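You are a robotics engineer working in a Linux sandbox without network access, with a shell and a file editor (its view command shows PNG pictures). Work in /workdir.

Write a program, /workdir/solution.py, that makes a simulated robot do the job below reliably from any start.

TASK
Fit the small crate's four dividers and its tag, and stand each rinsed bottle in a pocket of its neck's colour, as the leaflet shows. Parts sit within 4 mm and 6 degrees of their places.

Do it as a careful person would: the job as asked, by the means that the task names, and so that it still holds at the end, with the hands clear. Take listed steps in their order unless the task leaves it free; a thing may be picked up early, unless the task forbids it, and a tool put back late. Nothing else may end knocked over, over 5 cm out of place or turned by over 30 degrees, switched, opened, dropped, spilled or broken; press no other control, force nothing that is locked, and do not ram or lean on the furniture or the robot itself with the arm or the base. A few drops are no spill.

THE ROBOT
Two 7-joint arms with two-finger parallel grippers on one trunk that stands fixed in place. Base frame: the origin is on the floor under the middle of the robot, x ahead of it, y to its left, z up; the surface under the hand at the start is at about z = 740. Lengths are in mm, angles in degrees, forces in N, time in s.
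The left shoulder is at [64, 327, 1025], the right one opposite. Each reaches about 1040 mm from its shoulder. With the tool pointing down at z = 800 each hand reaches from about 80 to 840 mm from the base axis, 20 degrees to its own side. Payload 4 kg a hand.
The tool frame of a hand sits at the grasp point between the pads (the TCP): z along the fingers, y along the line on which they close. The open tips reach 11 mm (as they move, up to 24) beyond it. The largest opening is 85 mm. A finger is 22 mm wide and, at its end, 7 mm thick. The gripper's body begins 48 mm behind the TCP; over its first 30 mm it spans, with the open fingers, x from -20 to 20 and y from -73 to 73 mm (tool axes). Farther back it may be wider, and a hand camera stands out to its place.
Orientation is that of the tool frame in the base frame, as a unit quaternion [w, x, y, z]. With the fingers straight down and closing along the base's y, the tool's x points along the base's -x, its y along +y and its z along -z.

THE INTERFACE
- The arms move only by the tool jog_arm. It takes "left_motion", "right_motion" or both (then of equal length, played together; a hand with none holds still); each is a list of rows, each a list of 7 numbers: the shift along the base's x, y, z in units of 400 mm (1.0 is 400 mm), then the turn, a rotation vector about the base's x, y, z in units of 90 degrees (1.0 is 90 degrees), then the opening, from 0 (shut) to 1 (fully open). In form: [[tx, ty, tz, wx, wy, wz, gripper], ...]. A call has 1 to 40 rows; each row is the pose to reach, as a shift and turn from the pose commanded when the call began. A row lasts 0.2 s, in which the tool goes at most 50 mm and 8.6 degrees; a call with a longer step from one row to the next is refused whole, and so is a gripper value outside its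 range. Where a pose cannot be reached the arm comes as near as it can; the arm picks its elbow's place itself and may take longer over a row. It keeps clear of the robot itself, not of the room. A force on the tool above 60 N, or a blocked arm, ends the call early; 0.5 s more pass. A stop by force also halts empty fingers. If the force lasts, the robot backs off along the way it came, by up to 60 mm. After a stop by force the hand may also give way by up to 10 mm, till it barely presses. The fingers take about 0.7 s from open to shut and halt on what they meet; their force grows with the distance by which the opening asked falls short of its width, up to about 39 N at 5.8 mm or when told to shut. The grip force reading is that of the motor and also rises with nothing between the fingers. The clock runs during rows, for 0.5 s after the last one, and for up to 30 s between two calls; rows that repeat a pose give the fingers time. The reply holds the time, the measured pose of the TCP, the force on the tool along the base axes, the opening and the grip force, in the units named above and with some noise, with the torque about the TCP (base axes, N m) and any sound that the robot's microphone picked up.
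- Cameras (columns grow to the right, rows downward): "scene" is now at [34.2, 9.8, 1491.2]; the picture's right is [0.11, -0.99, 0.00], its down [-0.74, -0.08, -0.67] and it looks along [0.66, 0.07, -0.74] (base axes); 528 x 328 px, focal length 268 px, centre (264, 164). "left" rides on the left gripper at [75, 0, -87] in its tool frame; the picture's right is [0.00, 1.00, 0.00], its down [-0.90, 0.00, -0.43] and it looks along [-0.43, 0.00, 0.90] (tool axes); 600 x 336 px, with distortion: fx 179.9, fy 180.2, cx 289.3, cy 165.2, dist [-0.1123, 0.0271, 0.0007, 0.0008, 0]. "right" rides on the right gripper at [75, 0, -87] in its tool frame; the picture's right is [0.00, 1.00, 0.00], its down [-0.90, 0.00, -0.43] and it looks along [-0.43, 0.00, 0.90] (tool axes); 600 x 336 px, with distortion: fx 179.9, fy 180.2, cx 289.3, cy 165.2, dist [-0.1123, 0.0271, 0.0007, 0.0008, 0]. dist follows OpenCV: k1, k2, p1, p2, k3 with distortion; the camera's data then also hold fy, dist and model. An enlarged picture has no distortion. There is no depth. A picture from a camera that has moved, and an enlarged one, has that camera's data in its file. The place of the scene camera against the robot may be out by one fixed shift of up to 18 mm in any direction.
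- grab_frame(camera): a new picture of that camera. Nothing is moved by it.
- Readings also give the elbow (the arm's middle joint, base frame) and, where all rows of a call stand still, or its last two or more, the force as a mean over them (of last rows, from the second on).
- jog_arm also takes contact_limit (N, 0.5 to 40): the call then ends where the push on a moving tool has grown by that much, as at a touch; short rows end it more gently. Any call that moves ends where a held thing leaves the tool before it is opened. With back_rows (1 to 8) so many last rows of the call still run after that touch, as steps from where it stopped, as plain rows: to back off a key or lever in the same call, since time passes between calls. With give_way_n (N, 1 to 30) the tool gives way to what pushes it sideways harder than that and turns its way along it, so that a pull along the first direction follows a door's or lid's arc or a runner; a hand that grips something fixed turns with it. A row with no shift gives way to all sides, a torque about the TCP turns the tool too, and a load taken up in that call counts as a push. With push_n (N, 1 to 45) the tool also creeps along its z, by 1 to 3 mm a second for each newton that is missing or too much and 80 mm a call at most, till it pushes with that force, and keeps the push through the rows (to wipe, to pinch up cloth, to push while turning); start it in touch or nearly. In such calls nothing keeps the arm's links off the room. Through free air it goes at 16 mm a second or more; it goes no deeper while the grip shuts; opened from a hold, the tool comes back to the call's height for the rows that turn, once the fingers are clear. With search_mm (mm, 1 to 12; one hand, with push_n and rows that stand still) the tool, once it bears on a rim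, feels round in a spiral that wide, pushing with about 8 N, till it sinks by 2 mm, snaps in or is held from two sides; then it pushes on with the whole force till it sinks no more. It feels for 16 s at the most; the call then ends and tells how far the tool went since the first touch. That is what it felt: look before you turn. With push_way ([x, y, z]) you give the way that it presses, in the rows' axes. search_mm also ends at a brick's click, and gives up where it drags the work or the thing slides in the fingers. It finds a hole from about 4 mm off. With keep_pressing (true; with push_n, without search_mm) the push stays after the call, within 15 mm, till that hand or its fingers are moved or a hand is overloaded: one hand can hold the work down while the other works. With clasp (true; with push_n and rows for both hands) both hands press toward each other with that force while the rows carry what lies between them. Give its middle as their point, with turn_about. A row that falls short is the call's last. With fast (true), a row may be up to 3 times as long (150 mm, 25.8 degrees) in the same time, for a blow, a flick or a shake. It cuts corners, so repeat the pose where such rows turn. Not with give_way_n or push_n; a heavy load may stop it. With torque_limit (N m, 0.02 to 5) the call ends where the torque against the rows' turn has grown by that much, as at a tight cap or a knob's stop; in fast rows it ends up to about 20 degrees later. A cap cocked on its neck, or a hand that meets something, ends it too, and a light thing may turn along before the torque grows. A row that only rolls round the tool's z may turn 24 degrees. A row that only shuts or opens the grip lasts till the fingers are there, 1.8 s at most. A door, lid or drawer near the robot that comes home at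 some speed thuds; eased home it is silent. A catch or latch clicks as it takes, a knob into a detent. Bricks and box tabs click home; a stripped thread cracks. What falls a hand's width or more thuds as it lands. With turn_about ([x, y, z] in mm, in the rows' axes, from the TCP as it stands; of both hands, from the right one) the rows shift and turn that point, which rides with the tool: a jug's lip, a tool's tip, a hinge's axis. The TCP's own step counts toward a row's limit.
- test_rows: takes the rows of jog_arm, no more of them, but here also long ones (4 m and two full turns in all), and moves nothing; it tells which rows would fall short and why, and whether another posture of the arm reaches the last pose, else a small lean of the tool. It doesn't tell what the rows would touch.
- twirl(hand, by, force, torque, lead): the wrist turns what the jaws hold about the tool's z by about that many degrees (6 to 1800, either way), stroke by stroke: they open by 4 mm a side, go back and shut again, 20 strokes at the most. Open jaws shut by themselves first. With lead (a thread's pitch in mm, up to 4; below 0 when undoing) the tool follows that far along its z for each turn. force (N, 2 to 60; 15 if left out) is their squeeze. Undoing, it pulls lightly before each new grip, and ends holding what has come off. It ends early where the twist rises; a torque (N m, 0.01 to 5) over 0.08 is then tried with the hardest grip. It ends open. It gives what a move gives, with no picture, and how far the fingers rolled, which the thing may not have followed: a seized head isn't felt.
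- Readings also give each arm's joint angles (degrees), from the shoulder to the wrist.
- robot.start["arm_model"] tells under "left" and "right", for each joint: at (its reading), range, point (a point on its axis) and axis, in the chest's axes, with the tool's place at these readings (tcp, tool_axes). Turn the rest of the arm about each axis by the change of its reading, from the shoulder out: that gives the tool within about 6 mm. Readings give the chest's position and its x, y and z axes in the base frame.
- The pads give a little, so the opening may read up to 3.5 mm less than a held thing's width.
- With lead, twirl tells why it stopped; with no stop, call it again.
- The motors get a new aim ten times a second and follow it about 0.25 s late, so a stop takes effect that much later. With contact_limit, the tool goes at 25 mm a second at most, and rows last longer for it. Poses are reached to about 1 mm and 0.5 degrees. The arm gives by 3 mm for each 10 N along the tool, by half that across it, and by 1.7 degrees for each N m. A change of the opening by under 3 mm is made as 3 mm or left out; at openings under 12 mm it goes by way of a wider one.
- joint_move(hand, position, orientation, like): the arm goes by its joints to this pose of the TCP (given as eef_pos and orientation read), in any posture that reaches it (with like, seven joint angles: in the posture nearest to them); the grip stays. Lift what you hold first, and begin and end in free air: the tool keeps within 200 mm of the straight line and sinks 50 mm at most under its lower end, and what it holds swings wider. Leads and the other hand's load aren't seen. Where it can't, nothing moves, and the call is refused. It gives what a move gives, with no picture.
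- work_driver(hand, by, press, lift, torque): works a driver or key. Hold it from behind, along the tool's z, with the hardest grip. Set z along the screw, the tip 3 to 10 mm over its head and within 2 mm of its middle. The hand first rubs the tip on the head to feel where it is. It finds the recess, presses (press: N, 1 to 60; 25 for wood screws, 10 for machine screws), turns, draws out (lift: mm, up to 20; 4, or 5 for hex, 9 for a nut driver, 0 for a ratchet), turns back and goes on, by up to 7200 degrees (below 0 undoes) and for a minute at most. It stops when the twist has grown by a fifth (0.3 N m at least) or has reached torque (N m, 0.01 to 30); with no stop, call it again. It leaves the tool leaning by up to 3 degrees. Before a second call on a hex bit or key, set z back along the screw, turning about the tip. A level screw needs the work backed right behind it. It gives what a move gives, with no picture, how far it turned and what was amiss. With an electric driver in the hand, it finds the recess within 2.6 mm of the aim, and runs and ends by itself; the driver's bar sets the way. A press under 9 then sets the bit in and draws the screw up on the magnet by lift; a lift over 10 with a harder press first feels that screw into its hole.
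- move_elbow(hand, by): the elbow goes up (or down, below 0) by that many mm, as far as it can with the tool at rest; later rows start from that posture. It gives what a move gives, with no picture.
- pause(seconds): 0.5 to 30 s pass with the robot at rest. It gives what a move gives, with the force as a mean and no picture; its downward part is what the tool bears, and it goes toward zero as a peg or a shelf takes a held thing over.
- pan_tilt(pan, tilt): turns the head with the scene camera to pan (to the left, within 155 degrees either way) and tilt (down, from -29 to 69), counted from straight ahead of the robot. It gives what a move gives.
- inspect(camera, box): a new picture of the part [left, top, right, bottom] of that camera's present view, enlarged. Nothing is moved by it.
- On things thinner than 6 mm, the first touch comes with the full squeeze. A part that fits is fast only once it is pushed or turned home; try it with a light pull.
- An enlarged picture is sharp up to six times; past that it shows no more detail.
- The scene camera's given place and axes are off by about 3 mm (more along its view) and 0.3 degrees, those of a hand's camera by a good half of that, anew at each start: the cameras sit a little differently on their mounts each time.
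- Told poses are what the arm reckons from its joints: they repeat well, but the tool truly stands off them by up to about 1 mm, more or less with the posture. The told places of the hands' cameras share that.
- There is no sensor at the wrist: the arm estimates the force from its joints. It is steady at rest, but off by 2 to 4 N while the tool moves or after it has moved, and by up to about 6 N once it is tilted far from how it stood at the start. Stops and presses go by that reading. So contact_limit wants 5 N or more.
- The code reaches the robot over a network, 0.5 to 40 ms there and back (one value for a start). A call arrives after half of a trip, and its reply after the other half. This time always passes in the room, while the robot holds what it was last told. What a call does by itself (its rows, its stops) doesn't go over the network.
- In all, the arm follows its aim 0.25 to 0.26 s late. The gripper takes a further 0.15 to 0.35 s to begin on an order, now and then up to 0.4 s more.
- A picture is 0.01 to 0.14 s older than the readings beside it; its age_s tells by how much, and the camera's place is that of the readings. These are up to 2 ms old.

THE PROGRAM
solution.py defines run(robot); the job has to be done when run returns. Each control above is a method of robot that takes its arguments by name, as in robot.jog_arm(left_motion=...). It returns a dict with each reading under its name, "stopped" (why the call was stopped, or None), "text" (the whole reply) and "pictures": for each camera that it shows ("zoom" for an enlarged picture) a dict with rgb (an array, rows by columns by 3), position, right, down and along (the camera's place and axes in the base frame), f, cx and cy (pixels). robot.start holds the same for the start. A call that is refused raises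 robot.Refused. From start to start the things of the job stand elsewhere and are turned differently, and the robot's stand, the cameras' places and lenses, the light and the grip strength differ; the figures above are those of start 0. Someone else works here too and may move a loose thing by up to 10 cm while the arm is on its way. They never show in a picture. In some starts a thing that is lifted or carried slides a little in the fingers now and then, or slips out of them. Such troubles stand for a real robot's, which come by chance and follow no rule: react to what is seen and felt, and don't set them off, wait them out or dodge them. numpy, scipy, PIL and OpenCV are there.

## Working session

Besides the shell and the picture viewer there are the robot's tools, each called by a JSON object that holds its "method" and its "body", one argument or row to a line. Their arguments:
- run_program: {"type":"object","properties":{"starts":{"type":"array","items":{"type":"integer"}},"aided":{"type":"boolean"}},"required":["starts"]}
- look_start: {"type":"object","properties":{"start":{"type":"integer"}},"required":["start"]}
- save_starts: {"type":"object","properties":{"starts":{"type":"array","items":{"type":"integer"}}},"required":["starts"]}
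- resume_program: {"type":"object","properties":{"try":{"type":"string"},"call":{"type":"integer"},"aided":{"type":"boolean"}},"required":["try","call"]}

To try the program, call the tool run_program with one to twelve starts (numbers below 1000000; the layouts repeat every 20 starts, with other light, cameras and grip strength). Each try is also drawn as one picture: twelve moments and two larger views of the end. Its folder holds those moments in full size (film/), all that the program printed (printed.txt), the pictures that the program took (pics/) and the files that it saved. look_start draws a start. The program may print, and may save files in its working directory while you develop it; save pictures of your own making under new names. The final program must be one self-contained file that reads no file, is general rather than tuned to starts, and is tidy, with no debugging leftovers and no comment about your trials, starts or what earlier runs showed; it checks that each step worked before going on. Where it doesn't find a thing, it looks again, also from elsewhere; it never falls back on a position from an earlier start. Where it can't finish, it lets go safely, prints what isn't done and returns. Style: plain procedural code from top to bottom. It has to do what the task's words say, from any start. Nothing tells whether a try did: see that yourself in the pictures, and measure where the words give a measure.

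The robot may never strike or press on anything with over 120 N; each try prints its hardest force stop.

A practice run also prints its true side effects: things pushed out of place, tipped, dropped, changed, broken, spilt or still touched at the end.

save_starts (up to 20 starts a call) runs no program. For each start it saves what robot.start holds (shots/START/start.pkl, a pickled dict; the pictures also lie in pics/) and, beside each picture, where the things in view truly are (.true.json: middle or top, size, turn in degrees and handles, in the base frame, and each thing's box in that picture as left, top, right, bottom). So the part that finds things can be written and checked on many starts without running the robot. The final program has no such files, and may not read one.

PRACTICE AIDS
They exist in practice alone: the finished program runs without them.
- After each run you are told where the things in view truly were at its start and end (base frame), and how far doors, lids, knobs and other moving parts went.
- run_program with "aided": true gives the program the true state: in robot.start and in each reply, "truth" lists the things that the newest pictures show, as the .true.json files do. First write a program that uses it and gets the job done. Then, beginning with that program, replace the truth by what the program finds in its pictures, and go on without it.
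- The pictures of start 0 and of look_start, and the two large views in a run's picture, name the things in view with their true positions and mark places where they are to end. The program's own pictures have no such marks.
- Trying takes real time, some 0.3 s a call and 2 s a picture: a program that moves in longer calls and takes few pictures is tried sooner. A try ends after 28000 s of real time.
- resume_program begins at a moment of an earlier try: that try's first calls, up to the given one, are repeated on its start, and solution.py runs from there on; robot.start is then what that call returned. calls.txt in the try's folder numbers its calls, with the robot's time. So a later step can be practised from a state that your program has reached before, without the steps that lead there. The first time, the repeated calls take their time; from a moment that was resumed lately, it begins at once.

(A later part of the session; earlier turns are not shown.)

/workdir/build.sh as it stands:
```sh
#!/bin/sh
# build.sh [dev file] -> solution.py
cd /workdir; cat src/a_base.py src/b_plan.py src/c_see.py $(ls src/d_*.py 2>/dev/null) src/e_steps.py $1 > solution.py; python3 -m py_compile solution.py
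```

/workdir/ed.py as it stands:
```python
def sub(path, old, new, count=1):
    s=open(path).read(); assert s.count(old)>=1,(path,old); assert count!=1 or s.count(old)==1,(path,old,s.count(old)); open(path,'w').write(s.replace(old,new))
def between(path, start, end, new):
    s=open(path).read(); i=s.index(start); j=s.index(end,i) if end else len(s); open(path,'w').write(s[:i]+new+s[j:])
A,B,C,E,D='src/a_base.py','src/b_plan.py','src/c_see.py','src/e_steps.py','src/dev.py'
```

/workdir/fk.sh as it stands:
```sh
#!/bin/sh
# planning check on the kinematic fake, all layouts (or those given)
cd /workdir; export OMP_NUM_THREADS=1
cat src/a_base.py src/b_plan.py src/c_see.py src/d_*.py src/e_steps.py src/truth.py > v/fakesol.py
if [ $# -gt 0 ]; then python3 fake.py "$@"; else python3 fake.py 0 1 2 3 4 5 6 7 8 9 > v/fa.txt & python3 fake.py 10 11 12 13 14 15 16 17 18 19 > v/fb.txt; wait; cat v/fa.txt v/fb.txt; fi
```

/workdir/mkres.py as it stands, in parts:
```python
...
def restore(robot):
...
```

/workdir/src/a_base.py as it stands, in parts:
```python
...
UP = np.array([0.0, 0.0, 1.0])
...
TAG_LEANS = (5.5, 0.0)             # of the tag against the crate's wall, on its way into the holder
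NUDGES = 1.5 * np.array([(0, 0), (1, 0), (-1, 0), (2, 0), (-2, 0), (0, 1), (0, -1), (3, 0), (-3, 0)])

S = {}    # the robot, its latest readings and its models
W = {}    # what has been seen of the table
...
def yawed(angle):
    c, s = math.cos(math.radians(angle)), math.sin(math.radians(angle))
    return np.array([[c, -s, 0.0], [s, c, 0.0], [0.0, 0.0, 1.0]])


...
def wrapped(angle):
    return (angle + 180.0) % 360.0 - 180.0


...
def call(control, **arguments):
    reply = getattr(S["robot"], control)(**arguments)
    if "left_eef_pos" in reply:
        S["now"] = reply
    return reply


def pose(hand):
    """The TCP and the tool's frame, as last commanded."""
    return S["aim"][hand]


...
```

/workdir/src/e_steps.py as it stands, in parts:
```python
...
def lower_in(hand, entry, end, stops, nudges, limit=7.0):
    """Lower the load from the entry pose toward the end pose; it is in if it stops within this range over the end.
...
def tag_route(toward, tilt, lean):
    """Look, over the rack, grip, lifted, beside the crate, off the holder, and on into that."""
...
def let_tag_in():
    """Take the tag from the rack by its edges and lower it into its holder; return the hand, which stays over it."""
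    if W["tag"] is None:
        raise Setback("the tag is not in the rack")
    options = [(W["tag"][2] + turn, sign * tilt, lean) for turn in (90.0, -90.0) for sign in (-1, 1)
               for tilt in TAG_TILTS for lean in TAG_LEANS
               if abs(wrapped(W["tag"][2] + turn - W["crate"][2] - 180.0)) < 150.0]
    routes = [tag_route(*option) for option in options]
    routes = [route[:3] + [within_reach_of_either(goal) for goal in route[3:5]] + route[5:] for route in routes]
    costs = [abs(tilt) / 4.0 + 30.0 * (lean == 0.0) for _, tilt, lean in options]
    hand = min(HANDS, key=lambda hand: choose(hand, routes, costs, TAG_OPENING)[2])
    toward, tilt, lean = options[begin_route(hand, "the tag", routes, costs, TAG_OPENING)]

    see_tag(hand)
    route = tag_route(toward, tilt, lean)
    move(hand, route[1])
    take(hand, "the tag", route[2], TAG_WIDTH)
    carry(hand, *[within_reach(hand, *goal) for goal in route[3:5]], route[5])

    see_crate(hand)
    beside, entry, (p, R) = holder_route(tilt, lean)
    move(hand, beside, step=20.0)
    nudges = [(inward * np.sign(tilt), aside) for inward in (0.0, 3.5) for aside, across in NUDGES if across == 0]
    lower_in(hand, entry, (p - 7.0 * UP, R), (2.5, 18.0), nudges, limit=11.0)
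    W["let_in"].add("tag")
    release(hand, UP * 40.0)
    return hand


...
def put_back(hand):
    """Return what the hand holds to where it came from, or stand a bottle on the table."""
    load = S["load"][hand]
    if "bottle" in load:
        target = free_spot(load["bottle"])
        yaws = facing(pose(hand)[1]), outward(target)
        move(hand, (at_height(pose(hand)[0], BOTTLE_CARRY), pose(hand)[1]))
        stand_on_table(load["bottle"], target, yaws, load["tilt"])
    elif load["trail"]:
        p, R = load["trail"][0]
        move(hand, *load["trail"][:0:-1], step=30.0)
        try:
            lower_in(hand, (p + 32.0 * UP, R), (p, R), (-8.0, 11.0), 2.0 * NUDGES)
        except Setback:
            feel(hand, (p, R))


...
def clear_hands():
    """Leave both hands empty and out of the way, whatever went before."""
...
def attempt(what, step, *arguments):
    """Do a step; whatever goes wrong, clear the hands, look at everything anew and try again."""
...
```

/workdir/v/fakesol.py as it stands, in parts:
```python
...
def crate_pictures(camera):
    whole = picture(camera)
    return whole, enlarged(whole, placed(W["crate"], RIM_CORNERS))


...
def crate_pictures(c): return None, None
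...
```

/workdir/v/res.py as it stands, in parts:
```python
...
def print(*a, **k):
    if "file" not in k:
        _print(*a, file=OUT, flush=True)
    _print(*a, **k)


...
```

```bash
cd /workdir && grep -v "^HELD\|^NEW\|^INSIDE" runs/025_start219/log.txt | sed 's/q=\[[^]]*\]//; s/M=\[[^]]*\]//; s/stopped in row/STOP/' | cut -c1-110 | sed -n '1,12p;42,140p'
```

```text
  #101 t=915.5 jog r p=[616.7, -46.2, 924.6] F=[-2.5, -0.7, 1.5]  o=49.9   
  #102 t=916.7 jog r p=[616.6, -40.3, 924.1] F=[-1.4, -5.7, 1.0]  o=49.9   
  #103 t=921.0 jog r p=[616.9, -34.2, 887.0] F=[-1.3, -2.3, 1.5]  o=49.9  lim STOP 18 (right hand): the force 
(0, 0) calls 2 z 887.0 F [ 2.3 -1.3  1.5] [145.5  -0.2 853. ] 0
  #105 t=922.6 jog r p=[617.0, -34.8, 930.2] F=[-0.1, -1.0, -0.1]  o=49.9   
    lifted [ -4.2   0.1 -34. ] 0
  #108 t=923.7 jog r p=[617.4, -45.2, 940.1] F=[-0.3, -1.3, 0.1]  o=49.9   
  #109 t=925.1 jog r p=[616.0, -48.5, 924.5] F=[-1.3, -1.6, -0.2]  o=49.9   
  #110 t=926.2 jog r p=[615.7, -41.0, 924.1] F=[-0.5, -2.2, 0.9]  o=49.9   
  #111 t=930.6 jog r p=[616.8, -35.9, 887.0] F=[-0.2, 0.3, 1.2]  o=49.9  lim STOP 18 (right hand): the force o
(2, -1) calls 2 z 887.0 F [-0.3 -0.2  1.2] [147.5  -0.2 853. ] 1
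  #113 t=932.1 jog r p=[616.0, -37.8, 929.8] F=[-1.4, -0.7, -1.0]  o=49.9   
  #148 t=970.8 jog r p=[615.4, -43.7, 940.3] F=[-0.1, -2.0, 2.1]  o=49.9   
  #149 t=972.1 jog r p=[618.9, -45.5, 924.8] F=[-1.1, -1.7, 1.5]  o=49.9   
  #150 t=973.2 jog r p=[618.7, -38.5, 923.9] F=[-1.4, -1.3, -0.6]  o=49.9   
  #151 t=975.7 jog r p=[619.8, -36.5, 911.6] F=[-2.9, -1.3, 2.5]  o=49.9  lim STOP 10 (right hand): the force 
  #152 t=976.8 jog r p=[618.3, -39.6, 923.7] F=[-1.0, -2.7, 1.5]  o=49.9   
  #153 t=977.9 jog r p=[619.8, -39.3, 923.9] F=[-1.7, -1.8, -0.2]  o=49.9   
  #154 t=980.3 jog r p=[620.5, -38.0, 911.6] F=[-1.2, -4.5, 1.4]  o=49.9  lim STOP 10 (right hand): the force 
  #155 t=981.4 jog r p=[620.3, -39.4, 923.6] F=[-1.2, 0.3, 0.5]  o=49.9   
  #156 t=982.5 jog r p=[617.2, -39.0, 923.5] F=[-0.3, -1.8, 0.2]  o=49.9   
  #157 t=986.9 jog r p=[617.1, -33.9, 887.0] F=[-0.3, -1.7, 1.3]  o=49.9  lim STOP 18 (right hand): the force 
(0, 2) calls 8 z 887.0 F [ 1.7 -0.3  1.3] [146.5  -0.2 853. ] 2
  #159 t=988.4 jog r p=[617.1, -35.2, 929.7] F=[-1.3, 0.4, 1.3]  o=49.9   
    lifted [ -3.9  -0.1 -35. ] 1
  #162 t=989.6 jog r p=[617.2, -45.4, 939.8] F=[1.1, -2.2, 0.2]  o=49.9   
  #163 t=990.9 jog r p=[613.3, -47.0, 923.9] F=[-2.5, -0.1, 0.7]  o=49.9   
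  #164 t=992.0 jog r p=[612.8, -39.9, 924.1] F=[-1.0, -1.2, -1.0]  o=49.9   
  #165 t=994.4 jog r p=[613.6, -38.4, 911.5] F=[-1.5, -1.0, 0.5]  o=49.9  lim STOP 9 (right hand): the force o
  #166 t=995.5 jog r p=[612.3, -39.1, 924.2] F=[-1.1, -1.9, -0.1]  o=49.9   
  #167 t=996.6 jog r p=[613.9, -39.2, 923.8] F=[-1.9, -1.7, 0.3]  o=49.9   
  #168 t=999.1 jog r p=[614.6, -36.7, 911.6] F=[-2.0, -1.3, 0.9]  o=49.9  lim STOP 10 (right hand): the force 
  #169 t=1000.2 jog r p=[613.6, -39.5, 924.3] F=[-1.4, -1.7, 0.7]  o=49.9   
  #170 t=1001.3 jog r p=[611.0, -39.6, 923.8] F=[-1.2, 0.4, 1.7]  o=49.9   
  #171 t=1003.8 jog r p=[611.9, -37.7, 911.6] F=[-2.2, -1.8, 1.0]  o=49.9  lim STOP 10 (right hand): the force
  #172 t=1005.0 jog r p=[610.5, -39.3, 924.1] F=[-1.8, -1.6, 0.6]  o=49.9   
  #173 t=1006.1 jog r p=[615.2, -39.5, 924.5] F=[-2.1, -1.3, -0.2]  o=49.9   
  #174 t=1010.5 jog r p=[615.9, -34.6, 886.7] F=[-2.9, 0.2, 1.8]  o=49.9  lim STOP 18 (right hand): the force 
(0, -4) calls 11 z 886.7 F [-0.2 -2.9  1.8] [146.6  -1.2 853. ] 2
  #176 t=1012.0 jog r p=[615.0, -35.3, 929.9] F=[-1.4, -0.1, -0.7]  o=49.9   
    lifted [ -4.6  -0.9 -35. ] 0
  #179 t=1013.2 jog r p=[615.3, -45.1, 940.1] F=[-0.6, -1.2, 1.5]  o=49.9   
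  #180 t=1014.5 jog r p=[616.4, -55.3, 924.2] F=[-0.2, -2.0, 2.0]  o=49.9   
  #181 t=1015.6 jog r p=[616.6, -48.4, 924.3] F=[-1.0, -1.4, -0.6]  o=49.9   
  #182 t=1017.9 jog r p=[616.8, -46.1, 913.3] F=[-2.4, -1.9, 0.2]  o=49.9  lim STOP 9 (right hand): the force 
  #183 t=1019.0 jog r p=[616.6, -48.6, 924.4] F=[-0.5, -1.8, 0.1]  o=49.9   
  #184 t=1020.1 jog r p=[617.9, -48.6, 924.3] F=[0.3, -1.9, -0.6]  o=49.9   
  #185 t=1022.4 jog r p=[618.5, -48.1, 913.1] F=[-1.0, -1.2, 0.9]  o=49.9  lim STOP 9 (right hand): the force 
  #186 t=1023.5 jog r p=[618.2, -47.6, 924.6] F=[0.0, -0.4, 0.2]  o=49.9   
  #187 t=1024.6 jog r p=[615.6, -47.5, 924.7] F=[-0.3, -1.9, 1.0]  o=49.9   
  #188 t=1026.9 jog r p=[615.5, -46.0, 913.2] F=[-1.5, -1.6, 1.0]  o=49.9  lim STOP 9 (right hand): the force 
  #189 t=1028.0 jog r p=[615.0, -48.4, 924.2] F=[-0.8, -0.7, 0.4]  o=49.9   
  #190 t=1029.1 jog r p=[619.7, -48.2, 923.9] F=[-1.4, -0.9, 1.2]  o=49.9   
  #191 t=1031.5 jog r p=[619.4, -46.4, 913.5] F=[-2.1, -0.9, 2.2]  o=49.9  lim STOP 9 (right hand): the force 
  #192 t=1032.6 jog r p=[620.7, -48.9, 923.4] F=[-1.9, -0.9, 1.0]  o=49.9   
  #193 t=1033.7 jog r p=[614.7, -48.3, 924.2] F=[-0.8, -1.9, 0.6]  o=49.9   
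  #194 t=1035.9 jog r p=[614.9, -46.5, 912.9] F=[-1.1, -0.7, 2.7]  o=49.9  lim STOP 8 (right hand): the force 
  #195 t=1037.0 jog r p=[614.0, -48.4, 924.5] F=[-2.8, 0.4, 0.0]  o=49.9   
  #196 t=1038.1 jog r p=[621.1, -48.2, 924.1] F=[-0.8, -1.4, 0.0]  o=49.9   
  #197 t=1040.5 jog r p=[621.9, -46.7, 912.7] F=[-2.6, -1.4, 1.7]  o=49.9  lim STOP 9 (right hand): the force 
  #198 t=1041.7 jog r p=[621.3, -48.5, 925.0] F=[-1.1, -2.3, 1.1]  o=49.9   
  #199 t=1042.8 jog r p=[611.5, -48.2, 924.4] F=[0.0, -0.9, 0.4]  o=49.9   
  #200 t=1045.0 jog r p=[611.8, -47.3, 913.2] F=[-0.5, -2.3, 0.0]  o=49.9  lim STOP 9 (right hand): the force 
  #201 t=1046.2 jog r p=[613.2, -47.5, 923.7] F=[-3.5, -0.8, -0.4]  o=49.9   
  #202 t=1047.3 jog r p=[617.4, -43.8, 923.7] F=[-2.7, -2.4, 1.3]  o=49.9   
  #203 t=1049.8 jog r p=[617.5, -41.6, 911.2] F=[-2.2, -1.0, 2.5]  o=49.9  lim STOP 10 (right hand): the force
  #204 t=1051.0 jog r p=[617.2, -45.8, 924.7] F=[-1.2, -1.5, 0.4]  o=49.9   
  #205 t=1052.2 jog r p=[618.0, -45.3, 924.1] F=[-0.2, -1.0, 0.2]  o=49.9   
  #206 t=1054.4 jog r p=[618.6, -44.0, 913.4] F=[-0.4, -1.6, 0.4]  o=49.9  lim STOP 9 (right hand): the force 
  #207 t=1055.5 jog r p=[618.1, -45.1, 924.1] F=[-1.2, -0.6, 1.1]  o=49.9   
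  #208 t=1056.6 jog r p=[615.3, -44.0, 923.8] F=[-2.1, -1.0, -0.8]  o=49.9   
  #209 t=1060.8 jog r p=[615.1, -38.4, 886.5] F=[-3.2, 0.7, 7.4]  o=49.9  lim 
(9, 0) calls 29 z 886.5 F [-0.7 -3.2  7.4] [148.6  -2.2 853. ] 4
  #211 t=1062.3 jog r p=[615.2, -39.6, 923.1] F=[-1.3, -1.1, -0.8]  o=49.9   
    lifted [ -6.6  -0.2 -34.1] 5
  #214 t=1063.4 jog r p=[615.5, -49.7, 940.4] F=[-0.5, -0.2, -0.8]  o=49.9   
  #215 t=1064.8 jog r p=[617.1, -46.6, 924.2] F=[-0.7, -3.2, 0.6]  o=49.9   
  #216 t=1065.9 jog r p=[618.2, -41.4, 924.8] F=[-0.8, -4.1, -0.4]  o=49.9   
  #217 t=1068.4 jog r p=[618.0, -37.3, 911.3] F=[-1.3, -1.4, 1.9]  o=49.9  lim STOP 10 (right hand): the force
  #218 t=1069.5 jog r p=[616.0, -39.7, 924.2] F=[0.3, -2.1, 1.9]  o=49.9   
  #219 t=1070.6 jog r p=[618.4, -39.5, 924.1] F=[-2.4, -3.1, 0.1]  o=49.9   
  #220 t=1073.1 jog r p=[618.4, -37.7, 911.3] F=[-1.2, -2.3, 1.2]  o=49.9  lim STOP 10 (right hand): the force
  #221 t=1074.2 jog r p=[618.6, -38.7, 924.8] F=[-1.1, -1.4, 0.5]  o=49.9   
  #222 t=1075.4 jog r p=[616.0, -38.8, 924.1] F=[-1.3, -2.2, -0.6]  o=49.9   
  #223 t=1077.8 jog r p=[615.7, -37.2, 910.9] F=[-0.1, -1.5, 2.1]  o=49.9  lim STOP 9 (right hand): the force 
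  #224 t=1078.9 jog r p=[615.3, -39.0, 924.8] F=[-1.7, -0.5, 0.3]  o=49.9   
  #225 t=1080.0 jog r p=[619.5, -39.1, 924.0] F=[-2.9, -2.7, 0.8]  o=49.9   
  #226 t=1082.6 jog r p=[620.4, -37.1, 911.0] F=[-1.7, -0.9, 1.7]  o=49.9  lim STOP 10 (right hand): the force
  #227 t=1083.7 jog r p=[619.4, -39.8, 923.9] F=[-1.7, -1.6, 1.1]  o=49.9   
  #228 t=1084.8 jog r p=[613.2, -39.3, 924.5] F=[-1.0, 0.5, -0.2]  o=49.9   
  #229 t=1087.3 jog r p=[613.6, -37.9, 911.4] F=[0.5, -2.1, 0.9]  o=49.9  lim STOP 10 (right hand): the force 
  #230 t=1088.4 jog r p=[613.9, -39.3, 924.7] F=[-2.2, -1.9, 0.3]  o=49.9   
  #231 t=1089.5 jog r p=[621.6, -39.0, 924.5] F=[-4.0, -1.0, 0.9]  o=49.9   
  #232 t=1092.0 jog r p=[621.7, -37.1, 911.1] F=[-2.6, -0.6, 2.8]  o=49.9  lim STOP 10 (right hand): the force
  #233 t=1093.2 jog r p=[620.9, -39.2, 923.9] F=[-1.1, -2.4, -0.5]  o=49.9   
  #234 t=1094.3 jog r p=[612.0, -38.9, 924.2] F=[-0.9, 0.5, 1.1]  o=49.9   
  #235 t=1096.9 jog r p=[612.2, -37.1, 911.1] F=[-0.7, 0.5, 1.6]  o=49.9  lim STOP 10 (right hand): the force 
  #236 t=1098.0 jog r p=[612.2, -39.0, 924.7] F=[-1.7, -3.0, 0.7]  o=49.9   
  #237 t=1099.1 jog r p=[617.3, -37.3, 924.1] F=[-1.9, -3.5, -1.5]  o=49.9   
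  #238 t=1103.3 jog r p=[617.5, -33.9, 886.7] F=[-0.9, -4.9, 3.8]  o=49.9  lim STOP 18 (right hand): the force
(0, 0) calls 23 z 886.7 F [ 4.9 -0.9  3.8] [145.5  -0.2 853. ] 3
  #240 t=1104.8 jog r p=[617.2, -31.8, 929.7] F=[-1.2, -1.1, 0.4]  o=49.9   
    lifted [ -5.9  -0.5 -34. ] 4
  #243 t=1106.0 jog r p=[617.4, -42.2, 940.4] F=[-2.7, -0.4, 0.6]  o=49.9   
```

```bash
cd /workdir && python3 - <<'EOF'
from ed import *
sub(E,'''    nudges = [(inward * np.sign(tilt), aside) for inward in (0.0, 3.5) for aside, across in NUDGES if across == 0]
    lower_in(hand, entry, (p - 7.0 * UP, R), (2.5, 18.0), nudges, limit=11.0)
''','''    lower_in(hand, entry, (p - 7.0 * UP, R), (2.5, 18.0), TAG_NUDGES * (np.sign(tilt), 1.0), limit=11.0)
''')
sub(A,'''(3, 0), (-3, 0)])
''','''(3, 0), (-3, 0)])
TAG_NUDGES = 0.75 * np.array(list(itertools.product((0, 5), (0, 2, -2, 1, -1, 3, -3, 4, -4, 5, -5))))
''')
EOF
cat > src/p_tag4.py <<'EOF'

def run(robot):
    hand = restore(robot)
    ex, ey = yawed(W["crate"][2]).T[:2]
    tilt = 10 if pose(hand)[1][:, 0] @ ex < 0 else -10
    toward = min((W["tag"][2] + t for t in (90, -90)), key=lambda t: abs(wrapped(t - W["crate"][2] - 180)) + 1e-3 * abs(wrapped(t)))
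    for toward in (W["tag"][2] + 90, W["tag"][2] - 90):
        route = tag_route(toward, tilt, 5.5)
        print(toward, route[2][0])
        if np.linalg.norm(route[2][0] - [408.5, 35.7, 819.8]) < 4: break
    S["load"][hand]["trail"] = [(route[2][0] - 3 * yawed(toward)[:, 0], route[2][1])] + route[3:6]
    clear_hands()
    W["stale"] = True
    print(attempt("the tag", fit_tag))
    clear_hands()
    call("pan_tilt", pan=2.0, tilt=50.0)
    crate_pictures("scene")
EOF
python3 mkres.py 022_start219 src/p_tag4.py
```

```text
call 666 right
```

{"method": "resume_program", "body": {
  "try": "022_start219",
  "call": 666,
  "aided": true
}}

```text
start 219: the program ran to its end; ended at 1035 s after 86 calls; force stops 0; side effects: none; picture: runs/026_start219/film.png
truly, at the start (base frame, mm): small crate middle [617.0, 112.0, 800.0], turned -90.0 degrees; long divider middle [481.0, 109.0, 803.0], turned -97.0 degrees; short divider middle [457.0, 192.0, 803.0], turned -97.0 degrees; short divider middle [438.0, 33.0, 803.0], turned -97.0 degrees; short divider middle [423.0, 196.0, 803.0], turned -97.0 degrees; crate tag middle [404.0, 37.0, 785.0], turned -97.0 degrees; green-necked bottle middle [608.0, -249.0, 772.0], turned 90.0 degrees; green-necked bottle middle [660.0, 328.0, 854.0], turned 139.0 degrees; orange-necked bottle middle [608.0, -401.0, 772.0], turned -90.0 degrees; orange-necked bottle middle [484.0, 361.0, 854.0], turned 1.0 degrees; pink-necked bottle middle [616.0, -173.0, 772.0], turned 90.0 degrees; pink-necked bottle middle [648.0, 518.0, 854.0], turned -166.0 degrees; purple-necked bottle middle [616.0, -325.0, 772.0], turned 90.0 degrees; purple-necked bottle middle [495.0, 477.0, 854.0], turned 163.0 degrees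; small tub middle [612.0, -287.0, 775.0], turned -90.0 degrees; divider rack middle [447.0, 113.0, 753.0], turned -97.0 degrees
truly, at the end (base frame, mm): small crate middle [617.0, 112.0, 800.0], turned -90.0 degrees; long divider middle [617.0, 116.0, 801.0], turned -91.0 degrees; short divider middle [617.0, 47.0, 801.0], turned 0.0 degrees; short divider middle [618.0, 186.0, 801.0], turned 180.0 degrees; short divider middle [617.0, 116.0, 801.0], turned 180.0 degrees; crate tag middle [615.0, -29.0, 853.0], turned 180.0 degrees; green-necked bottle middle [583.0, 220.0, 860.0], turned -11.0 degrees; green-necked bottle middle [652.0, 219.0, 860.0], turned 132.0 degrees; orange-necked bottle middle [582.0, 151.0, 860.0], turned 94.0 degrees; orange-necked bottle middle [653.0, 151.0, 860.0], turned -43.0 degrees; pink-necked bottle middle [584.0, 83.0, 860.0], turned 159.0 degrees; pink-necked bottle middle [651.0, 83.0, 860.0], turned 24.0 degrees; purple-necked bottle middle [582.0, 14.0, 860.0], turned 124.0 degrees; purple-necked bottle middle [655.0, 14.0, 860.0], turned 91.0 degrees
-7.3325618367701395 [400.4  36.8 820. ]
-187.33256183677014 [410.3  35.5 820. ]
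True
```

```bash
cd /workdir && cat runs/026_start219/log.txt | sed 's/q=\[[^]]*\]//; s/M=\[[^]]*\]//; s/stopped in row/STOP/' | cut -c1-150 | head -90
```

```text
-7.3325618367701395 [400.4  36.8 820. ]
-187.33256183677014 [410.3  35.5 820. ]
  #101 t=915.3 jog r p=[617.4, -43.8, 940.1] F=[-2.7, -1.0, -0.1]  o=49.9   
  #102 t=917.5 jog r p=[616.7, -64.2, 1059.4] F=[-1.6, -0.4, -0.1]  o=49.9   
  #103 t=921.6 jog r p=[409.9, 35.2, 1060.8] F=[-1.4, -1.0, 0.5]  o=49.9   
  #104 t=924.7 jog r p=[413.4, 34.8, 851.6] F=[-1.7, -2.2, 0.9]  o=49.9   
  #105 t=927.0 jog r p=[413.2, 35.5, 838.1] F=[-1.8, -1.0, 2.3]  o=49.9  lim STOP 9 (right hand): the force on the tool changed by as much as was aske
  #106 t=928.1 jog r p=[413.2, 34.6, 852.1] F=[-2.8, 0.0, -1.1]  o=49.9   
  #107 t=929.2 jog r p=[415.8, 34.0, 852.1] F=[-1.4, 1.4, 0.3]  o=49.9   
  #108 t=931.4 jog r p=[416.1, 34.2, 838.1] F=[-2.0, -1.6, 1.0]  o=49.9  lim STOP 8 (right hand): the force on the tool changed by as much as was aske
  #109 t=932.5 jog r p=[417.1, 35.2, 852.1] F=[-0.5, -1.0, -0.1]  o=49.9   
  #110 t=933.6 jog r p=[410.4, 35.6, 852.2] F=[-1.3, -1.3, -0.6]  o=49.9   
  #111 t=935.8 jog r p=[410.3, 36.0, 837.9] F=[-4.2, -0.3, 1.1]  o=49.9  lim STOP 8 (right hand): the force on the tool changed by as much as was aske
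  #112 t=936.9 jog r p=[410.3, 35.0, 852.8] F=[-1.7, -2.2, 0.9]  o=49.9   
  #113 t=938.0 jog r p=[420.0, 33.3, 851.9] F=[-1.5, -0.7, 0.7]  o=49.9   
  #114 t=940.4 jog r p=[419.5, 34.0, 837.9] F=[-1.9, 0.2, -0.9]  o=49.9  lim STOP 9 (right hand): the force on the tool changed by as much as was aske
  #115 t=941.5 jog r p=[419.5, 34.0, 852.1] F=[-0.4, -1.0, -0.7]  o=49.9   
  #116 t=942.6 jog r p=[407.6, 36.0, 852.3] F=[-2.0, 0.9, -0.2]  o=49.9   
  #117 t=944.8 jog r p=[406.8, 35.6, 838.0] F=[-1.4, -1.9, 2.1]  o=49.9  lim STOP 8 (right hand): the force on the tool changed by as much as was aske
  #118 t=945.9 jog r p=[408.1, 35.8, 852.1] F=[-2.9, -0.4, -1.4]  o=49.9   
  #119 t=947.0 jog r p=[413.7, 38.5, 851.3] F=[-2.9, -0.5, 1.0]  o=49.9   
  #120 t=949.2 jog r p=[414.0, 38.3, 837.9] F=[-1.3, -0.8, 1.2]  o=49.9  lim STOP 9 (right hand): the force on the tool changed by as much as was aske
  #121 t=950.4 jog r p=[413.8, 37.8, 852.1] F=[-1.3, -1.6, -0.9]  o=49.9   
  #122 t=951.5 jog r p=[413.2, 31.8, 852.1] F=[-2.7, -0.5, 0.6]  o=49.9   
  #123 t=953.7 jog r p=[412.4, 32.1, 837.9] F=[-0.2, -0.2, 1.9]  o=49.9  lim STOP 9 (right hand): the force on the tool changed by as much as was aske
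  #124 t=954.9 jog r p=[413.6, 32.1, 852.0] F=[-1.4, -1.9, 0.2]  o=49.9   
  #125 t=956.0 jog r p=[422.7, 33.6, 851.7] F=[-0.9, 0.8, 0.0]  o=49.9   
  #126 t=958.2 jog r p=[423.1, 33.9, 838.0] F=[-1.0, -0.3, -0.1]  o=49.9  lim STOP 9 (right hand): the force on the tool changed by as much as was ask
  #127 t=959.4 jog r p=[421.8, 33.9, 852.2] F=[-1.3, 1.1, 0.6]  o=49.9   
  #128 t=960.5 jog r p=[403.2, 36.8, 852.1] F=[-1.4, -0.8, 0.3]  o=49.9   
  #129 t=962.6 jog r p=[403.3, 36.1, 837.8] F=[-1.9, -1.1, 1.8]  o=49.9  lim STOP 8 (right hand): the force on the tool changed by as much as was aske
  #130 t=963.7 jog r p=[404.9, 36.4, 852.0] F=[-3.1, -0.3, -1.8]  o=49.9   
  #131 t=965.5 jog r p=[413.1, 35.1, 820.0] F=[-1.5, -1.9, 2.0]  o=49.9  lim 
  #132 t=966.9 jog r p=[413.1, 35.1, 820.0] F=[-0.4, -1.6, 0.4]  o=62.1   
  #133 t=968.2 jog r p=[413.9, 34.9, 880.2] F=[-1.8, -1.4, 0.2]  o=62.1   
  #134 t=969.9 jog r p=[413.8, 34.9, 1042.2] F=[0.6, 0.5, -0.3]  o=62.1   
  #135 t=973.1 joi r p=[419.8, -329.4, 1301.6] F=[-1.5, -1.8, 0.3]  o=62.1   
===== the tag t 973.1 cpu 1
NEW small crate [617.0, 112.0, 800.0] -90.0 0  call 138
INSIDE long divider [617.0, 116.0, 801.0] -91.0 0  call 138
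INSIDE short divider [617.0, 47.0, 801.0] 0.0 0  call 138
INSIDE short divider [618.0, 186.0, 801.0] 180.0 0  call 138
INSIDE short divider [617.0, 116.0, 801.0] 180.0 0  call 138
NEW crate tag [407.0, 36.0, 786.0] -96.0 3  call 138
INSIDE green-necked bottle [583.0, 220.0, 860.0] -11.0 0  call 138
INSIDE green-necked bottle [652.0, 219.0, 860.0] 132.0 0  call 138
INSIDE orange-necked bottle [582.0, 151.0, 860.0] 94.0 0  call 138
INSIDE orange-necked bottle [653.0, 151.0, 860.0] -43.0 0  call 138
INSIDE pink-necked bottle [584.0, 83.0, 860.0] 159.0 0  call 138
INSIDE pink-necked bottle [651.0, 83.0, 860.0] 24.0 0  call 138
INSIDE purple-necked bottle [582.0, 14.0, 860.0] 124.0 0  call 138
INSIDE purple-necked bottle [655.0, 14.0, 860.0] 91.0 0  call 138
SURVEY crate [617.8 116.5 -90.3] [-0.   0.8 -0.3] plates 0 tag [406.  37. -96.] scene [-9.9  9.  12.8] bottles 8
CHOOSE left 24 -> None cost 1000.0 prior None None
CHOOSE right 24 -> 12 cost 20.3 prior 2.5 [ 44.9  34.6   9.   60.1 -11.9  93.  -43. ]
CHOOSE right 24 -> 12 cost 20.3 prior 2.5 [ 44.9  34.6   9.   60.1 -11.9  93.  -43. ]
  #148 t=981.6 joi r p=[426.6, 35.3, 1042.4] F=[-1.5, 0.4, 0.5]  o=62.1   
  #149 t=983.2 jog r p=[425.9, 34.9, 908.1] F=[-1.5, -0.9, 0.3]  o=62.1   
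NEW divider rack [450.0, 112.0, 753.0] -96.0 0  call 151
NEW small tub [612.0, -287.0, 775.0] -90.0 0  call 151
TAG [ 0.5 -1.2 -0.7] 1.00
  #153 t=985.3 jog r p=[420.8, 33.8, 879.0] F=[-0.8, -1.5, 0.5]  o=62.1   
  #154 t=986.5 jog r p=[416.7, 34.3, 855.5] F=[-1.3, -0.8, 0.8]  o=62.1   
  #155 t=988.4 jog r p=[410.9, 34.8, 819.8] F=[-2.0, 1.0, 1.5]  o=62.1  lim 
  #156 t=990.2 jog r p=[411.0, 35.1, 820.5] F=[-2.4, -2.4, -0.2]  o=49.9   
  #157 t=992.5 jog r p=[410.7, 34.9, 1060.0] F=[-2.3, -0.2, -1.5]  o=49.9   
  #158 t=996.3 jog r p=[617.6, -64.0, 1060.0] F=[-1.5, -0.8, -0.7]  o=49.9   
  #159 t=998.0 jog r p=[617.1, -43.4, 939.7] F=[-2.1, -1.1, 0.0]  o=49.9   
HELD crate tag [618.0, -39.0, 905.0] -180.0 3 [ 1.2 -0.9 35.3] call 161
CRATE right the tag [-0.   0.8 -0.3] 0.18 0.19 0.62 0.62 SCENE
  #166 t=1001.7 jog r p=[617.4, -45.8, 925.0] F=[-0.9, -0.6, -0.8]  o=49.9   
  #167 t=1002.8 jog r p=[617.4, -38.8, 924.9] F=[-0.9, -1.5, -0.7]  o=49.9   
  #168 t=1005.2 jog r p=[617.6, -36.7, 912.0] F=[-2.3, -1.4, 1.7]  o=49.9  lim STOP 9 (right hand): the force on the tool changed by as much as was as
  #169 t=1006.3 jog r p=[616.5, -39.7, 924.3] F=[0.1, -1.3, -0.7]  o=49.9   
  #170 t=1007.4 jog r p=[618.7, -39.7, 924.0] F=[-1.4, -2.9, -1.3]  o=49.9   
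  #171 t=1009.7 jog r p=[618.3, -37.9, 912.2] F=[-0.9, 1.1, 0.0]  o=49.9  lim STOP 9 (right hand): the force on the tool changed by as much as was ask
  #172 t=1011.0 jog r p=[618.7, -39.0, 924.4] F=[-0.6, -1.3, 1.6]  o=49.9   
  #173 t=1012.1 jog r p=[615.9, -39.2, 923.9] F=[-0.4, -2.1, -0.1]  o=49.9   
  #174 t=1016.4 jog r p=[615.4, -34.5, 887.3] F=[-1.4, 2.2, 2.5]  o=49.9  lim STOP 18 (right hand): the force on the tool changed by as much as was as
  #175 t=1017.7 jog r p=[615.8, -35.4, 886.8] F=[-1.3, -1.4, -1.7]  o=62.1   
  #176 t=1019.0 jog r p=[615.4, -35.2, 927.0] F=[-0.6, -1.5, 0.0]  o=62.1   
  #177 t=1020.8 jog r p=[615.5, -35.4, 927.1] F=[-0.4, -1.0, 0.8]  o=0.0   
  #178 t=1021.9 jog r p=[617.2, -33.5, 927.3] F=[-1.6, -1.5, 2.1]  o=0.0   
  #179 t=1024.4 jog r p=[617.4, -33.1, 913.6] F=[-1.6, -2.0, 1.9]  o=0.0  lim STOP 10 (right hand): the force on the tool changed by as much as was as
  #180 t=1025.5 jog r p=[617.2, -32.7, 943.7] F=[-2.1, -1.3, -1.1]  o=0.0   
True
  #181 t=1027.0 jog r p=[616.8, -33.5, 1041.1] F=[-1.4, -2.7, -0.6]  o=0.0   
  #182 t=1033.1 joi r p=[419.5, -328.6, 1301.3] F=[-1.3, -1.1, 1.1]  o=0.0   
INSIDE crate tag [615.0, -29.0, 853.0] 180.0 2  call 185
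```

```bash
cd /workdir && python3 - <<'EOF'
from ed import *
sub(E,'''            lower_in(hand, (p + 32.0 * UP, R), (p, R), (-8.0, 11.0), 2.0 * NUDGES)
''','''            nudges = [(1.5 * k, 0.0) for k in sorted(range(-6, 7), key=abs)]
            lower_in(hand, (p + 32.0 * UP, R), (p, R), (-8.0, 11.0), nudges)
''')
EOF
./build.sh src/dev.py; awk 'length>120' src/[a-e]_*.py; cat rs.sh; ./fk.sh 1 11 | cut -c1-200; ./build.sh src/dev.py
```

```text
#!/bin/sh
# summary of runs PREFIX
for d in runs/$1*; do echo "== $d $(tail -1 $d/printed.txt | cut -c1-60)"; grep -h -E "^(Setback|While|Traceback|NEW|     TEXT)" $d/log.txt | grep -v -E "NEW (marble|leaflet|centring|small tub|divider rack)" | cut -c1-190 | head -${2:-8}; done
1 t=654 cpu=27 elbow=415 maxy=505/546 [' [-110.7]'] costs 2 2 16 5 76 12 3 4 4 9 8 5 19 13 11 13 6 10 19 2 9 45 1000 45 | The dividers, the bottles and the tag are in the crate.
11 t=642 cpu=24 elbow=385 maxy=479/497 [' [5.7]'] costs 2 2 17 11 13 5 10 14 12 10 10 18 15 11 13 7 19 32 3 40 1000 43 43 | The dividers, the bottles and the tag are in the crate.
```

{"method": "run_program", "body": {
  "starts": [221,223,233,220,239,231],
  "aided": true
}}

```text
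start 221: the program ran to its end; ended at 920 s after 650 calls; force stops 0; side effects: none; picture: runs/027_start221/film.png
truly, at the start (base frame, mm): small crate middle [639.0, 139.0, 800.0], turned 0.0 degrees; long divider middle [438.0, 137.0, 803.0], turned -94.0 degrees; short divider middle [409.0, 219.0, 803.0], turned -94.0 degrees; short divider middle [399.0, 59.0, 803.0], turned -94.0 degrees; short divider middle [375.0, 221.0, 803.0], turned -94.0 degrees; crate tag middle [365.0, 61.0, 785.0], turned -94.0 degrees; green-necked bottle middle [530.0, -215.0, 772.0], turned 87.0 degrees; green-necked bottle middle [461.0, 354.0, 854.0], turned 79.0 degrees; orange-necked bottle middle [521.0, -366.0, 772.0], turned -93.0 degrees; orange-necked bottle middle [356.0, 345.0, 854.0], turned 171.0 degrees; pink-necked bottle middle [542.0, -139.0, 772.0], turned 87.0 degrees; pink-necked bottle middle [577.0, 305.0, 854.0], turned 96.0 degrees; purple-necked bottle middle [533.0, -291.0, 772.0], turned 87.0 degrees; purple-necked bottle middle [371.0, 453.0, 854.0], turned -125.0 degrees; small tub middle [531.0, -253.0, 775.0], turned -93.0 degrees; divider rack middle [404.0, 139.0, 753.0], turned -94.0 degrees
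truly, at the end (base frame, mm): small crate middle [656.0, 124.0, 800.0], turned 75.0 degrees; long divider middle [655.0, 119.0, 801.0], turned -105.0 degrees; short divider middle [656.0, 119.0, 801.0], turned 165.0 degrees; short divider middle [638.0, 53.0, 801.0], turned 165.0 degrees; short divider middle [674.0, 187.0, 801.0], turned -15.0 degrees; crate tag middle [693.0, 260.0, 853.0], turned 165.0 degrees; green-necked bottle middle [596.0, 28.0, 860.0], turned -29.0 degrees; green-necked bottle middle [663.0, 9.0, 860.0], turned 16.0 degrees; orange-necked bottle middle [614.0, 95.0, 860.0], turned 170.0 degrees; orange-necked bottle middle [681.0, 77.0, 860.0], turned 13.0 degrees; pink-necked bottle middle [632.0, 162.0, 860.0], turned -117.0 degrees; pink-necked bottle middle [697.0, 143.0, 860.0], turned 35.0 degrees; purple-necked bottle middle [648.0, 228.0, 860.0], turned 121.0 degrees; purple-necked bottle middle [717.0, 210.0, 860.0], turned -155.0 degrees
truly, parts that move: marble slides from 0 (shut) to 53 (open) mm: -0 at the start, -0 to -0 on the way, -0 at the end
The dividers, the bottles and the tag are in the crate.

start 223: the program ran to its end; ended at 830 s after 595 calls; force stops 0; side effects: none; picture: runs/027_start223/film.png
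truly, at the start (base frame, mm): small crate middle [778.0, 255.0, 800.0], turned -87.0 degrees; long divider middle [567.0, 181.0, 803.0], turned -69.0 degrees; short divider middle [507.0, 244.0, 803.0], turned -69.0 degrees; short divider middle [564.0, 95.0, 803.0], turned -69.0 degrees; short divider middle [475.0, 232.0, 803.0], turned -69.0 degrees; crate tag middle [532.0, 83.0, 785.0], turned -69.0 degrees; green-necked bottle middle [588.0, -172.0, 772.0], turned 98.0 degrees; green-necked bottle middle [641.0, 549.0, 854.0], turned 113.0 degrees; orange-necked bottle middle [610.0, -322.0, 772.0], turned -82.0 degrees; orange-necked bottle middle [612.0, 385.0, 854.0], turned 149.0 degrees; pink-necked bottle middle [585.0, -96.0, 772.0], turned 98.0 degrees; pink-necked bottle middle [738.0, 480.0, 854.0], turned 174.0 degrees; purple-necked bottle middle [607.0, -246.0, 772.0], turned 98.0 degrees; purple-necked bottle middle [520.0, 393.0, 854.0], turned 68.0 degrees; small tub middle [598.0, -209.0, 775.0], turned -82.0 degrees; divider rack middle [535.0, 169.0, 753.0], turned -69.0 degrees
truly, at the end (base frame, mm): small crate middle [717.0, 275.0, 800.0], turned -101.0 degrees; long divider middle [719.0, 279.0, 801.0], turned 79.0 degrees; short divider middle [719.0, 279.0, 801.0], turned -11.0 degrees; short divider middle [732.0, 347.0, 801.0], turned 169.0 degrees; short divider middle [704.0, 211.0, 801.0], turned -11.0 degrees; crate tag middle [690.0, 136.0, 852.0], turned -11.0 degrees; green-necked bottle middle [706.0, 386.0, 860.0], turned 6.0 degrees; green-necked bottle middle [773.0, 375.0, 860.0], turned 46.0 degrees; orange-necked bottle middle [692.0, 320.0, 860.0], turned 157.0 degrees; orange-necked bottle middle [760.0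, 306.0, 860.0], turned 166.0 degrees; pink-necked bottle middle [678.0, 253.0, 860.0], turned 153.0 degrees; pink-necked bottle middle [745.0, 238.0, 860.0], turned -176.0 degrees; purple-necked bottle middle [664.0, 183.0, 860.0], turned -144.0 degrees; purple-necked bottle middle [733.0, 172.0, 860.0], turned 98.0 degrees
truly, parts that move: marble slides from 0 (shut) to 53 (open) mm: -0 at the start, -0 to -0 on the way, -0 at the end
Setback with green bottle 1: stopped in row 5 (left hand): the held thing left the tool; the commanded pose is now the measured one
The dividers, the bottles and the tag are in the crate.

start 233: the program ran to its end; ended at 808 s after 554 calls; force stops 0; side effects: none; picture: runs/027_start233/film.png
truly, at the start (base frame, mm): small crate middle [669.0, 218.0, 800.0], turned 3.0 degrees; long divider middle [466.0, 208.0, 803.0], turned -91.0 degrees; short divider middle [434.0, 289.0, 803.0], turned -91.0 degrees; short divider middle [430.0, 129.0, 803.0], turned -91.0 degrees; short divider middle [400.0, 290.0, 803.0], turned -91.0 degrees; crate tag middle [396.0, 130.0, 785.0], turned -91.0 degrees; green-necked bottle middle [585.0, -169.0, 772.0], turned 83.0 degrees; green-necked bottle middle [543.0, 394.0, 854.0], turned -116.0 degrees; orange-necked bottle middle [565.0, -320.0, 772.0], turned -97.0 degrees; orange-necked bottle middle [431.0, 416.0, 854.0], turned 96.0 degrees; pink-necked bottle middle [602.0, -95.0, 772.0], turned 83.0 degrees; pink-necked bottle middle [762.0, 445.0, 854.0], turned 26.0 degrees; purple-necked bottle middle [583.0, -246.0, 772.0], turned 83.0 degrees; purple-necked bottle middle [467.0, 497.0, 854.0], turned -81.0 degrees; divider rack middle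 [432.0, 209.0, 753.0], turned -91.0 degrees; small tub middle [584.0, -207.0, 775.0], turned -97.0 degrees
truly, at the end (base frame, mm): small crate middle [667.0, 223.0, 800.0], turned 78.0 degrees; long divider middle [666.0, 218.0, 801.0], turned -102.0 degrees; short divider middle [667.0, 218.0, 801.0], turned -12.0 degrees; short divider middle [652.0, 151.0, 801.0], turned 168.0 degrees; short divider middle [681.0, 285.0, 801.0], turned -12.0 degrees; crate tag middle [698.0, 364.0, 853.0], turned 168.0 degrees; green-necked bottle middle [610.0, 123.0, 860.0], turned -21.0 degrees; green-necked bottle middle [679.0, 108.0, 860.0], turned -143.0 degrees; orange-necked bottle middle [627.0, 192.0, 860.0], turned 74.0 degrees; orange-necked bottle middle [694.0, 177.0, 860.0], turned 42.0 degrees; pink-necked bottle middle [638.0, 259.0, 860.0], turned 153.0 degrees; pink-necked bottle middle [709.0, 245.0, 860.0], turned 58.0 degrees; purple-necked bottle middle [655.0, 326.0, 860.0], turned 125.0 degrees; purple-necked bottle middle [723.0, 312.0, 860.0], turned -59.0 degrees
truly, parts that move: marble slides from 0 (shut) to 53 (open) mm: -0 at the start, -0 to -0 on the way, -0 at the end
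The dividers, the bottles and the tag are in the crate.

start 220: the program ran to its end; ended at 888 s after 636 calls; force stops 0; side effects: none; picture: runs/027_start220/film.png
truly, at the start (base frame, mm): small crate middle [759.0, 243.0, 800.0], turned -175.0 degrees; long divider middle [510.0, 144.0, 803.0], turned -89.0 degrees; short divider middle [475.0, 223.0, 803.0], turned -89.0 degrees; short divider middle [478.0, 63.0, 803.0], turned -89.0 degrees; short divider middle [441.0, 223.0, 803.0], turned -89.0 degrees; crate tag middle [444.0, 63.0, 785.0], turned -89.0 degrees; green-necked bottle middle [599.0, -194.0, 772.0], turned 98.0 degrees; green-necked bottle middle [847.0, 444.0, 854.0], turned -62.0 degrees; orange-necked bottle middle [620.0, -345.0, 772.0], turned -82.0 degrees; orange-necked bottle middle [507.0, 419.0, 854.0], turned 63.0 degrees; pink-necked bottle middle [597.0, -118.0, 772.0], turned 98.0 degrees; pink-necked bottle middle [675.0, 543.0, 854.0], turned -168.0 degrees; purple-necked bottle middle [617.0, -268.0, 772.0], turned 98.0 degrees; purple-necked bottle middle [746.0, 417.0, 854.0], turned 20.0 degrees; divider rack middle [476.0, 143.0, 753.0], turned -89.0 degrees; small tub middle [608.0, -231.0, 775.0], turned -82.0 degrees
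truly, at the end (base frame, mm): small crate middle [719.0, 222.0, 800.0], turned -145.0 degrees; long divider middle [723.0, 225.0, 801.0], turned -145.0 degrees; short divider middle [779.0, 264.0, 801.0], turned -54.0 degrees; short divider middle [723.0, 224.0, 801.0], turned -55.0 degrees; short divider middle [666.0, 185.0, 801.0], turned -55.0 degrees; crate tag middle [603.0, 141.0, 852.0], turned -55.0 degrees; green-necked bottle middle [788.0, 312.0, 860.0], turned -7.0 degrees; green-necked bottle middle [828.0, 255.0, 860.0], turned -76.0 degrees; orange-necked bottle middle [732.0, 273.0, 860.0], turned 137.0 degrees; orange-necked bottle middle [773.0, 216.0, 860.0], turned 39.0 degrees; pink-necked bottle middle [675.0, 232.0, 860.0], turned -158.0 degrees; pink-necked bottle middle [716.0, 176.0, 860.0], turned 134.0 degrees; purple-necked bottle middle [619.0, 192.0, 860.0], turned 166.0 degrees; purple-necked bottle middle [660.0, 136.0, 860.0], turned 15.0 degrees
truly, parts that move: marble slides from 0 (shut) to 53 (open) mm: -0 at the start, -0 to -0 on the way, -0 at the end
The dividers, the bottles and the tag are in the crate.

start 239: the program ran to its end; ended at 764 s after 534 calls; force stops 0; side effects: none; picture: runs/027_start239/film.png
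truly, at the start (base frame, mm): small crate middle [617.0, 112.0, 800.0], turned -90.0 degrees; long divider middle [481.0, 108.0, 803.0], turned -97.0 degrees; short divider middle [457.0, 192.0, 803.0], turned -97.0 degrees; short divider middle [438.0, 33.0, 803.0], turned -97.0 degrees; short divider middle [423.0, 196.0, 803.0], turned -97.0 degrees; crate tag middle [404.0, 37.0, 785.0], turned -97.0 degrees; green-necked bottle middle [608.0, -249.0, 772.0], turned 90.0 degrees; green-necked bottle middle [661.0, 328.0, 854.0], turned 139.0 degrees; orange-necked bottle middle [608.0, -401.0, 772.0], turned -90.0 degrees; orange-necked bottle middle [484.0, 361.0, 854.0], turned 1.0 degrees; pink-necked bottle middle [616.0, -173.0, 772.0], turned 90.0 degrees; pink-necked bottle middle [648.0, 518.0, 854.0], turned -166.0 degrees; purple-necked bottle middle [616.0, -325.0, 772.0], turned 90.0 degrees; purple-necked bottle middle [496.0, 477.0, 854.0], turned 163.0 degrees; divider rack middle [447.0, 112.0, 753.0], turned -97.0 degrees; small tub middle [612.0, -287.0, 775.0], turned -90.0 degrees
truly, at the end (base frame, mm): small crate middle [617.0, 112.0, 800.0], turned -90.0 degrees; long divider middle [618.0, 116.0, 801.0], turned -90.0 degrees; short divider middle [618.0, 47.0, 801.0], turned 0.0 degrees; short divider middle [618.0, 185.0, 801.0], turned 180.0 degrees; short divider middle [617.0, 116.0, 801.0], turned 180.0 degrees; crate tag middle [617.0, -30.0, 852.0], turned -180.0 degrees; green-necked bottle middle [584.0, 219.0, 860.0], turned -12.0 degrees; green-necked bottle middle [654.0, 219.0, 860.0], turned 129.0 degrees; orange-necked bottle middle [584.0, 151.0, 860.0], turned 95.0 degrees; orange-necked bottle middle [652.0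, 151.0, 860.0], turned -43.0 degrees; pink-necked bottle middle [584.0, 82.0, 860.0], turned 159.0 degrees; pink-necked bottle middle [653.0, 81.0, 860.0], turned 24.0 degrees; purple-necked bottle middle [583.0, 14.0, 860.0], turned 124.0 degrees; purple-necked bottle middle [653.0, 11.0, 860.0], turned 91.0 degrees
truly, parts that move: marble slides from 0 (shut) to 53 (open) mm: -0 at the start, -0 to -0 on the way, -0 at the end
The dividers, the bottles and the tag are in the crate.

start 231: the program ran to its end; ended at 846 s after 596 calls; force stops 0; side effects: none; picture: runs/027_start231/film.png
truly, at the start (base frame, mm): small crate middle [694.0, 102.0, 800.0], turned -84.0 degrees; long divider middle [553.0, 107.0, 803.0], turned -95.0 degrees; short divider middle [527.0, 190.0, 803.0], turned -95.0 degrees; short divider middle [511.0, 31.0, 803.0], turned -95.0 degrees; short divider middle [493.0, 193.0, 803.0], turned -95.0 degrees; crate tag middle [478.0, 34.0, 785.0], turned -95.0 degrees; green-necked bottle middle [633.0, -283.0, 772.0], turned 88.0 degrees; green-necked bottle middle [563.0, 355.0, 854.0], turned -8.0 degrees; orange-necked bottle middle [627.0, -435.0, 772.0], turned -92.0 degrees; orange-necked bottle middle [472.0, 362.0, 854.0], turned 109.0 degrees; pink-necked bottle middle [644.0, -208.0, 772.0], turned 88.0 degrees; pink-necked bottle middle [711.0, 321.0, 854.0], turned -30.0 degrees; purple-necked bottle middle [638.0, -360.0, 772.0], turned 88.0 degrees; purple-necked bottle middle [788.0, 434.0, 854.0], turned -25.0 degrees; small tub middle [636.0, -321.0, 775.0], turned -92.0 degrees; divider rack middle [519.0, 111.0, 753.0], turned -95.0 degrees
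truly, at the end (base frame, mm): small crate middle [694.0, 102.0, 800.0], turned -84.0 degrees; long divider middle [693.0, 107.0, 801.0], turned -84.0 degrees; short divider middle [694.0, 107.0, 801.0], turned -174.0 degrees; short divider middle [686.0, 176.0, 801.0], turned 6.0 degrees; short divider middle [701.0, 38.0, 801.0], turned -174.0 degrees; crate tag middle [709.0, -39.0, 853.0], turned 6.0 degrees; green-necked bottle middle [649.0, 205.0, 860.0], turned -12.0 degrees; green-necked bottle middle [717.0, 213.0, 860.0], turned -21.0 degrees; orange-necked bottle middle [656.0, 137.0, 860.0], turned 96.0 degrees; orange-necked bottle middle [725.0, 145.0, 860.0], turned 37.0 degrees; pink-necked bottle middle [663.0, 69.0, 860.0], turned 162.0 degrees; pink-necked bottle middle [733.0, 76.0, 860.0], turned -77.0 degrees; purple-necked bottle middle [670.0, 0.0, 860.0], turned 152.0 degrees; purple-necked bottle middle [739.0, 6.0, 860.0], turned -110.0 degrees
truly, parts that move: marble slides from 0 (shut) to 53 (open) mm: -0 at the start, -0 to -0 on the way, -0 at the end
The dividers, the bottles and the tag are in the crate.
```

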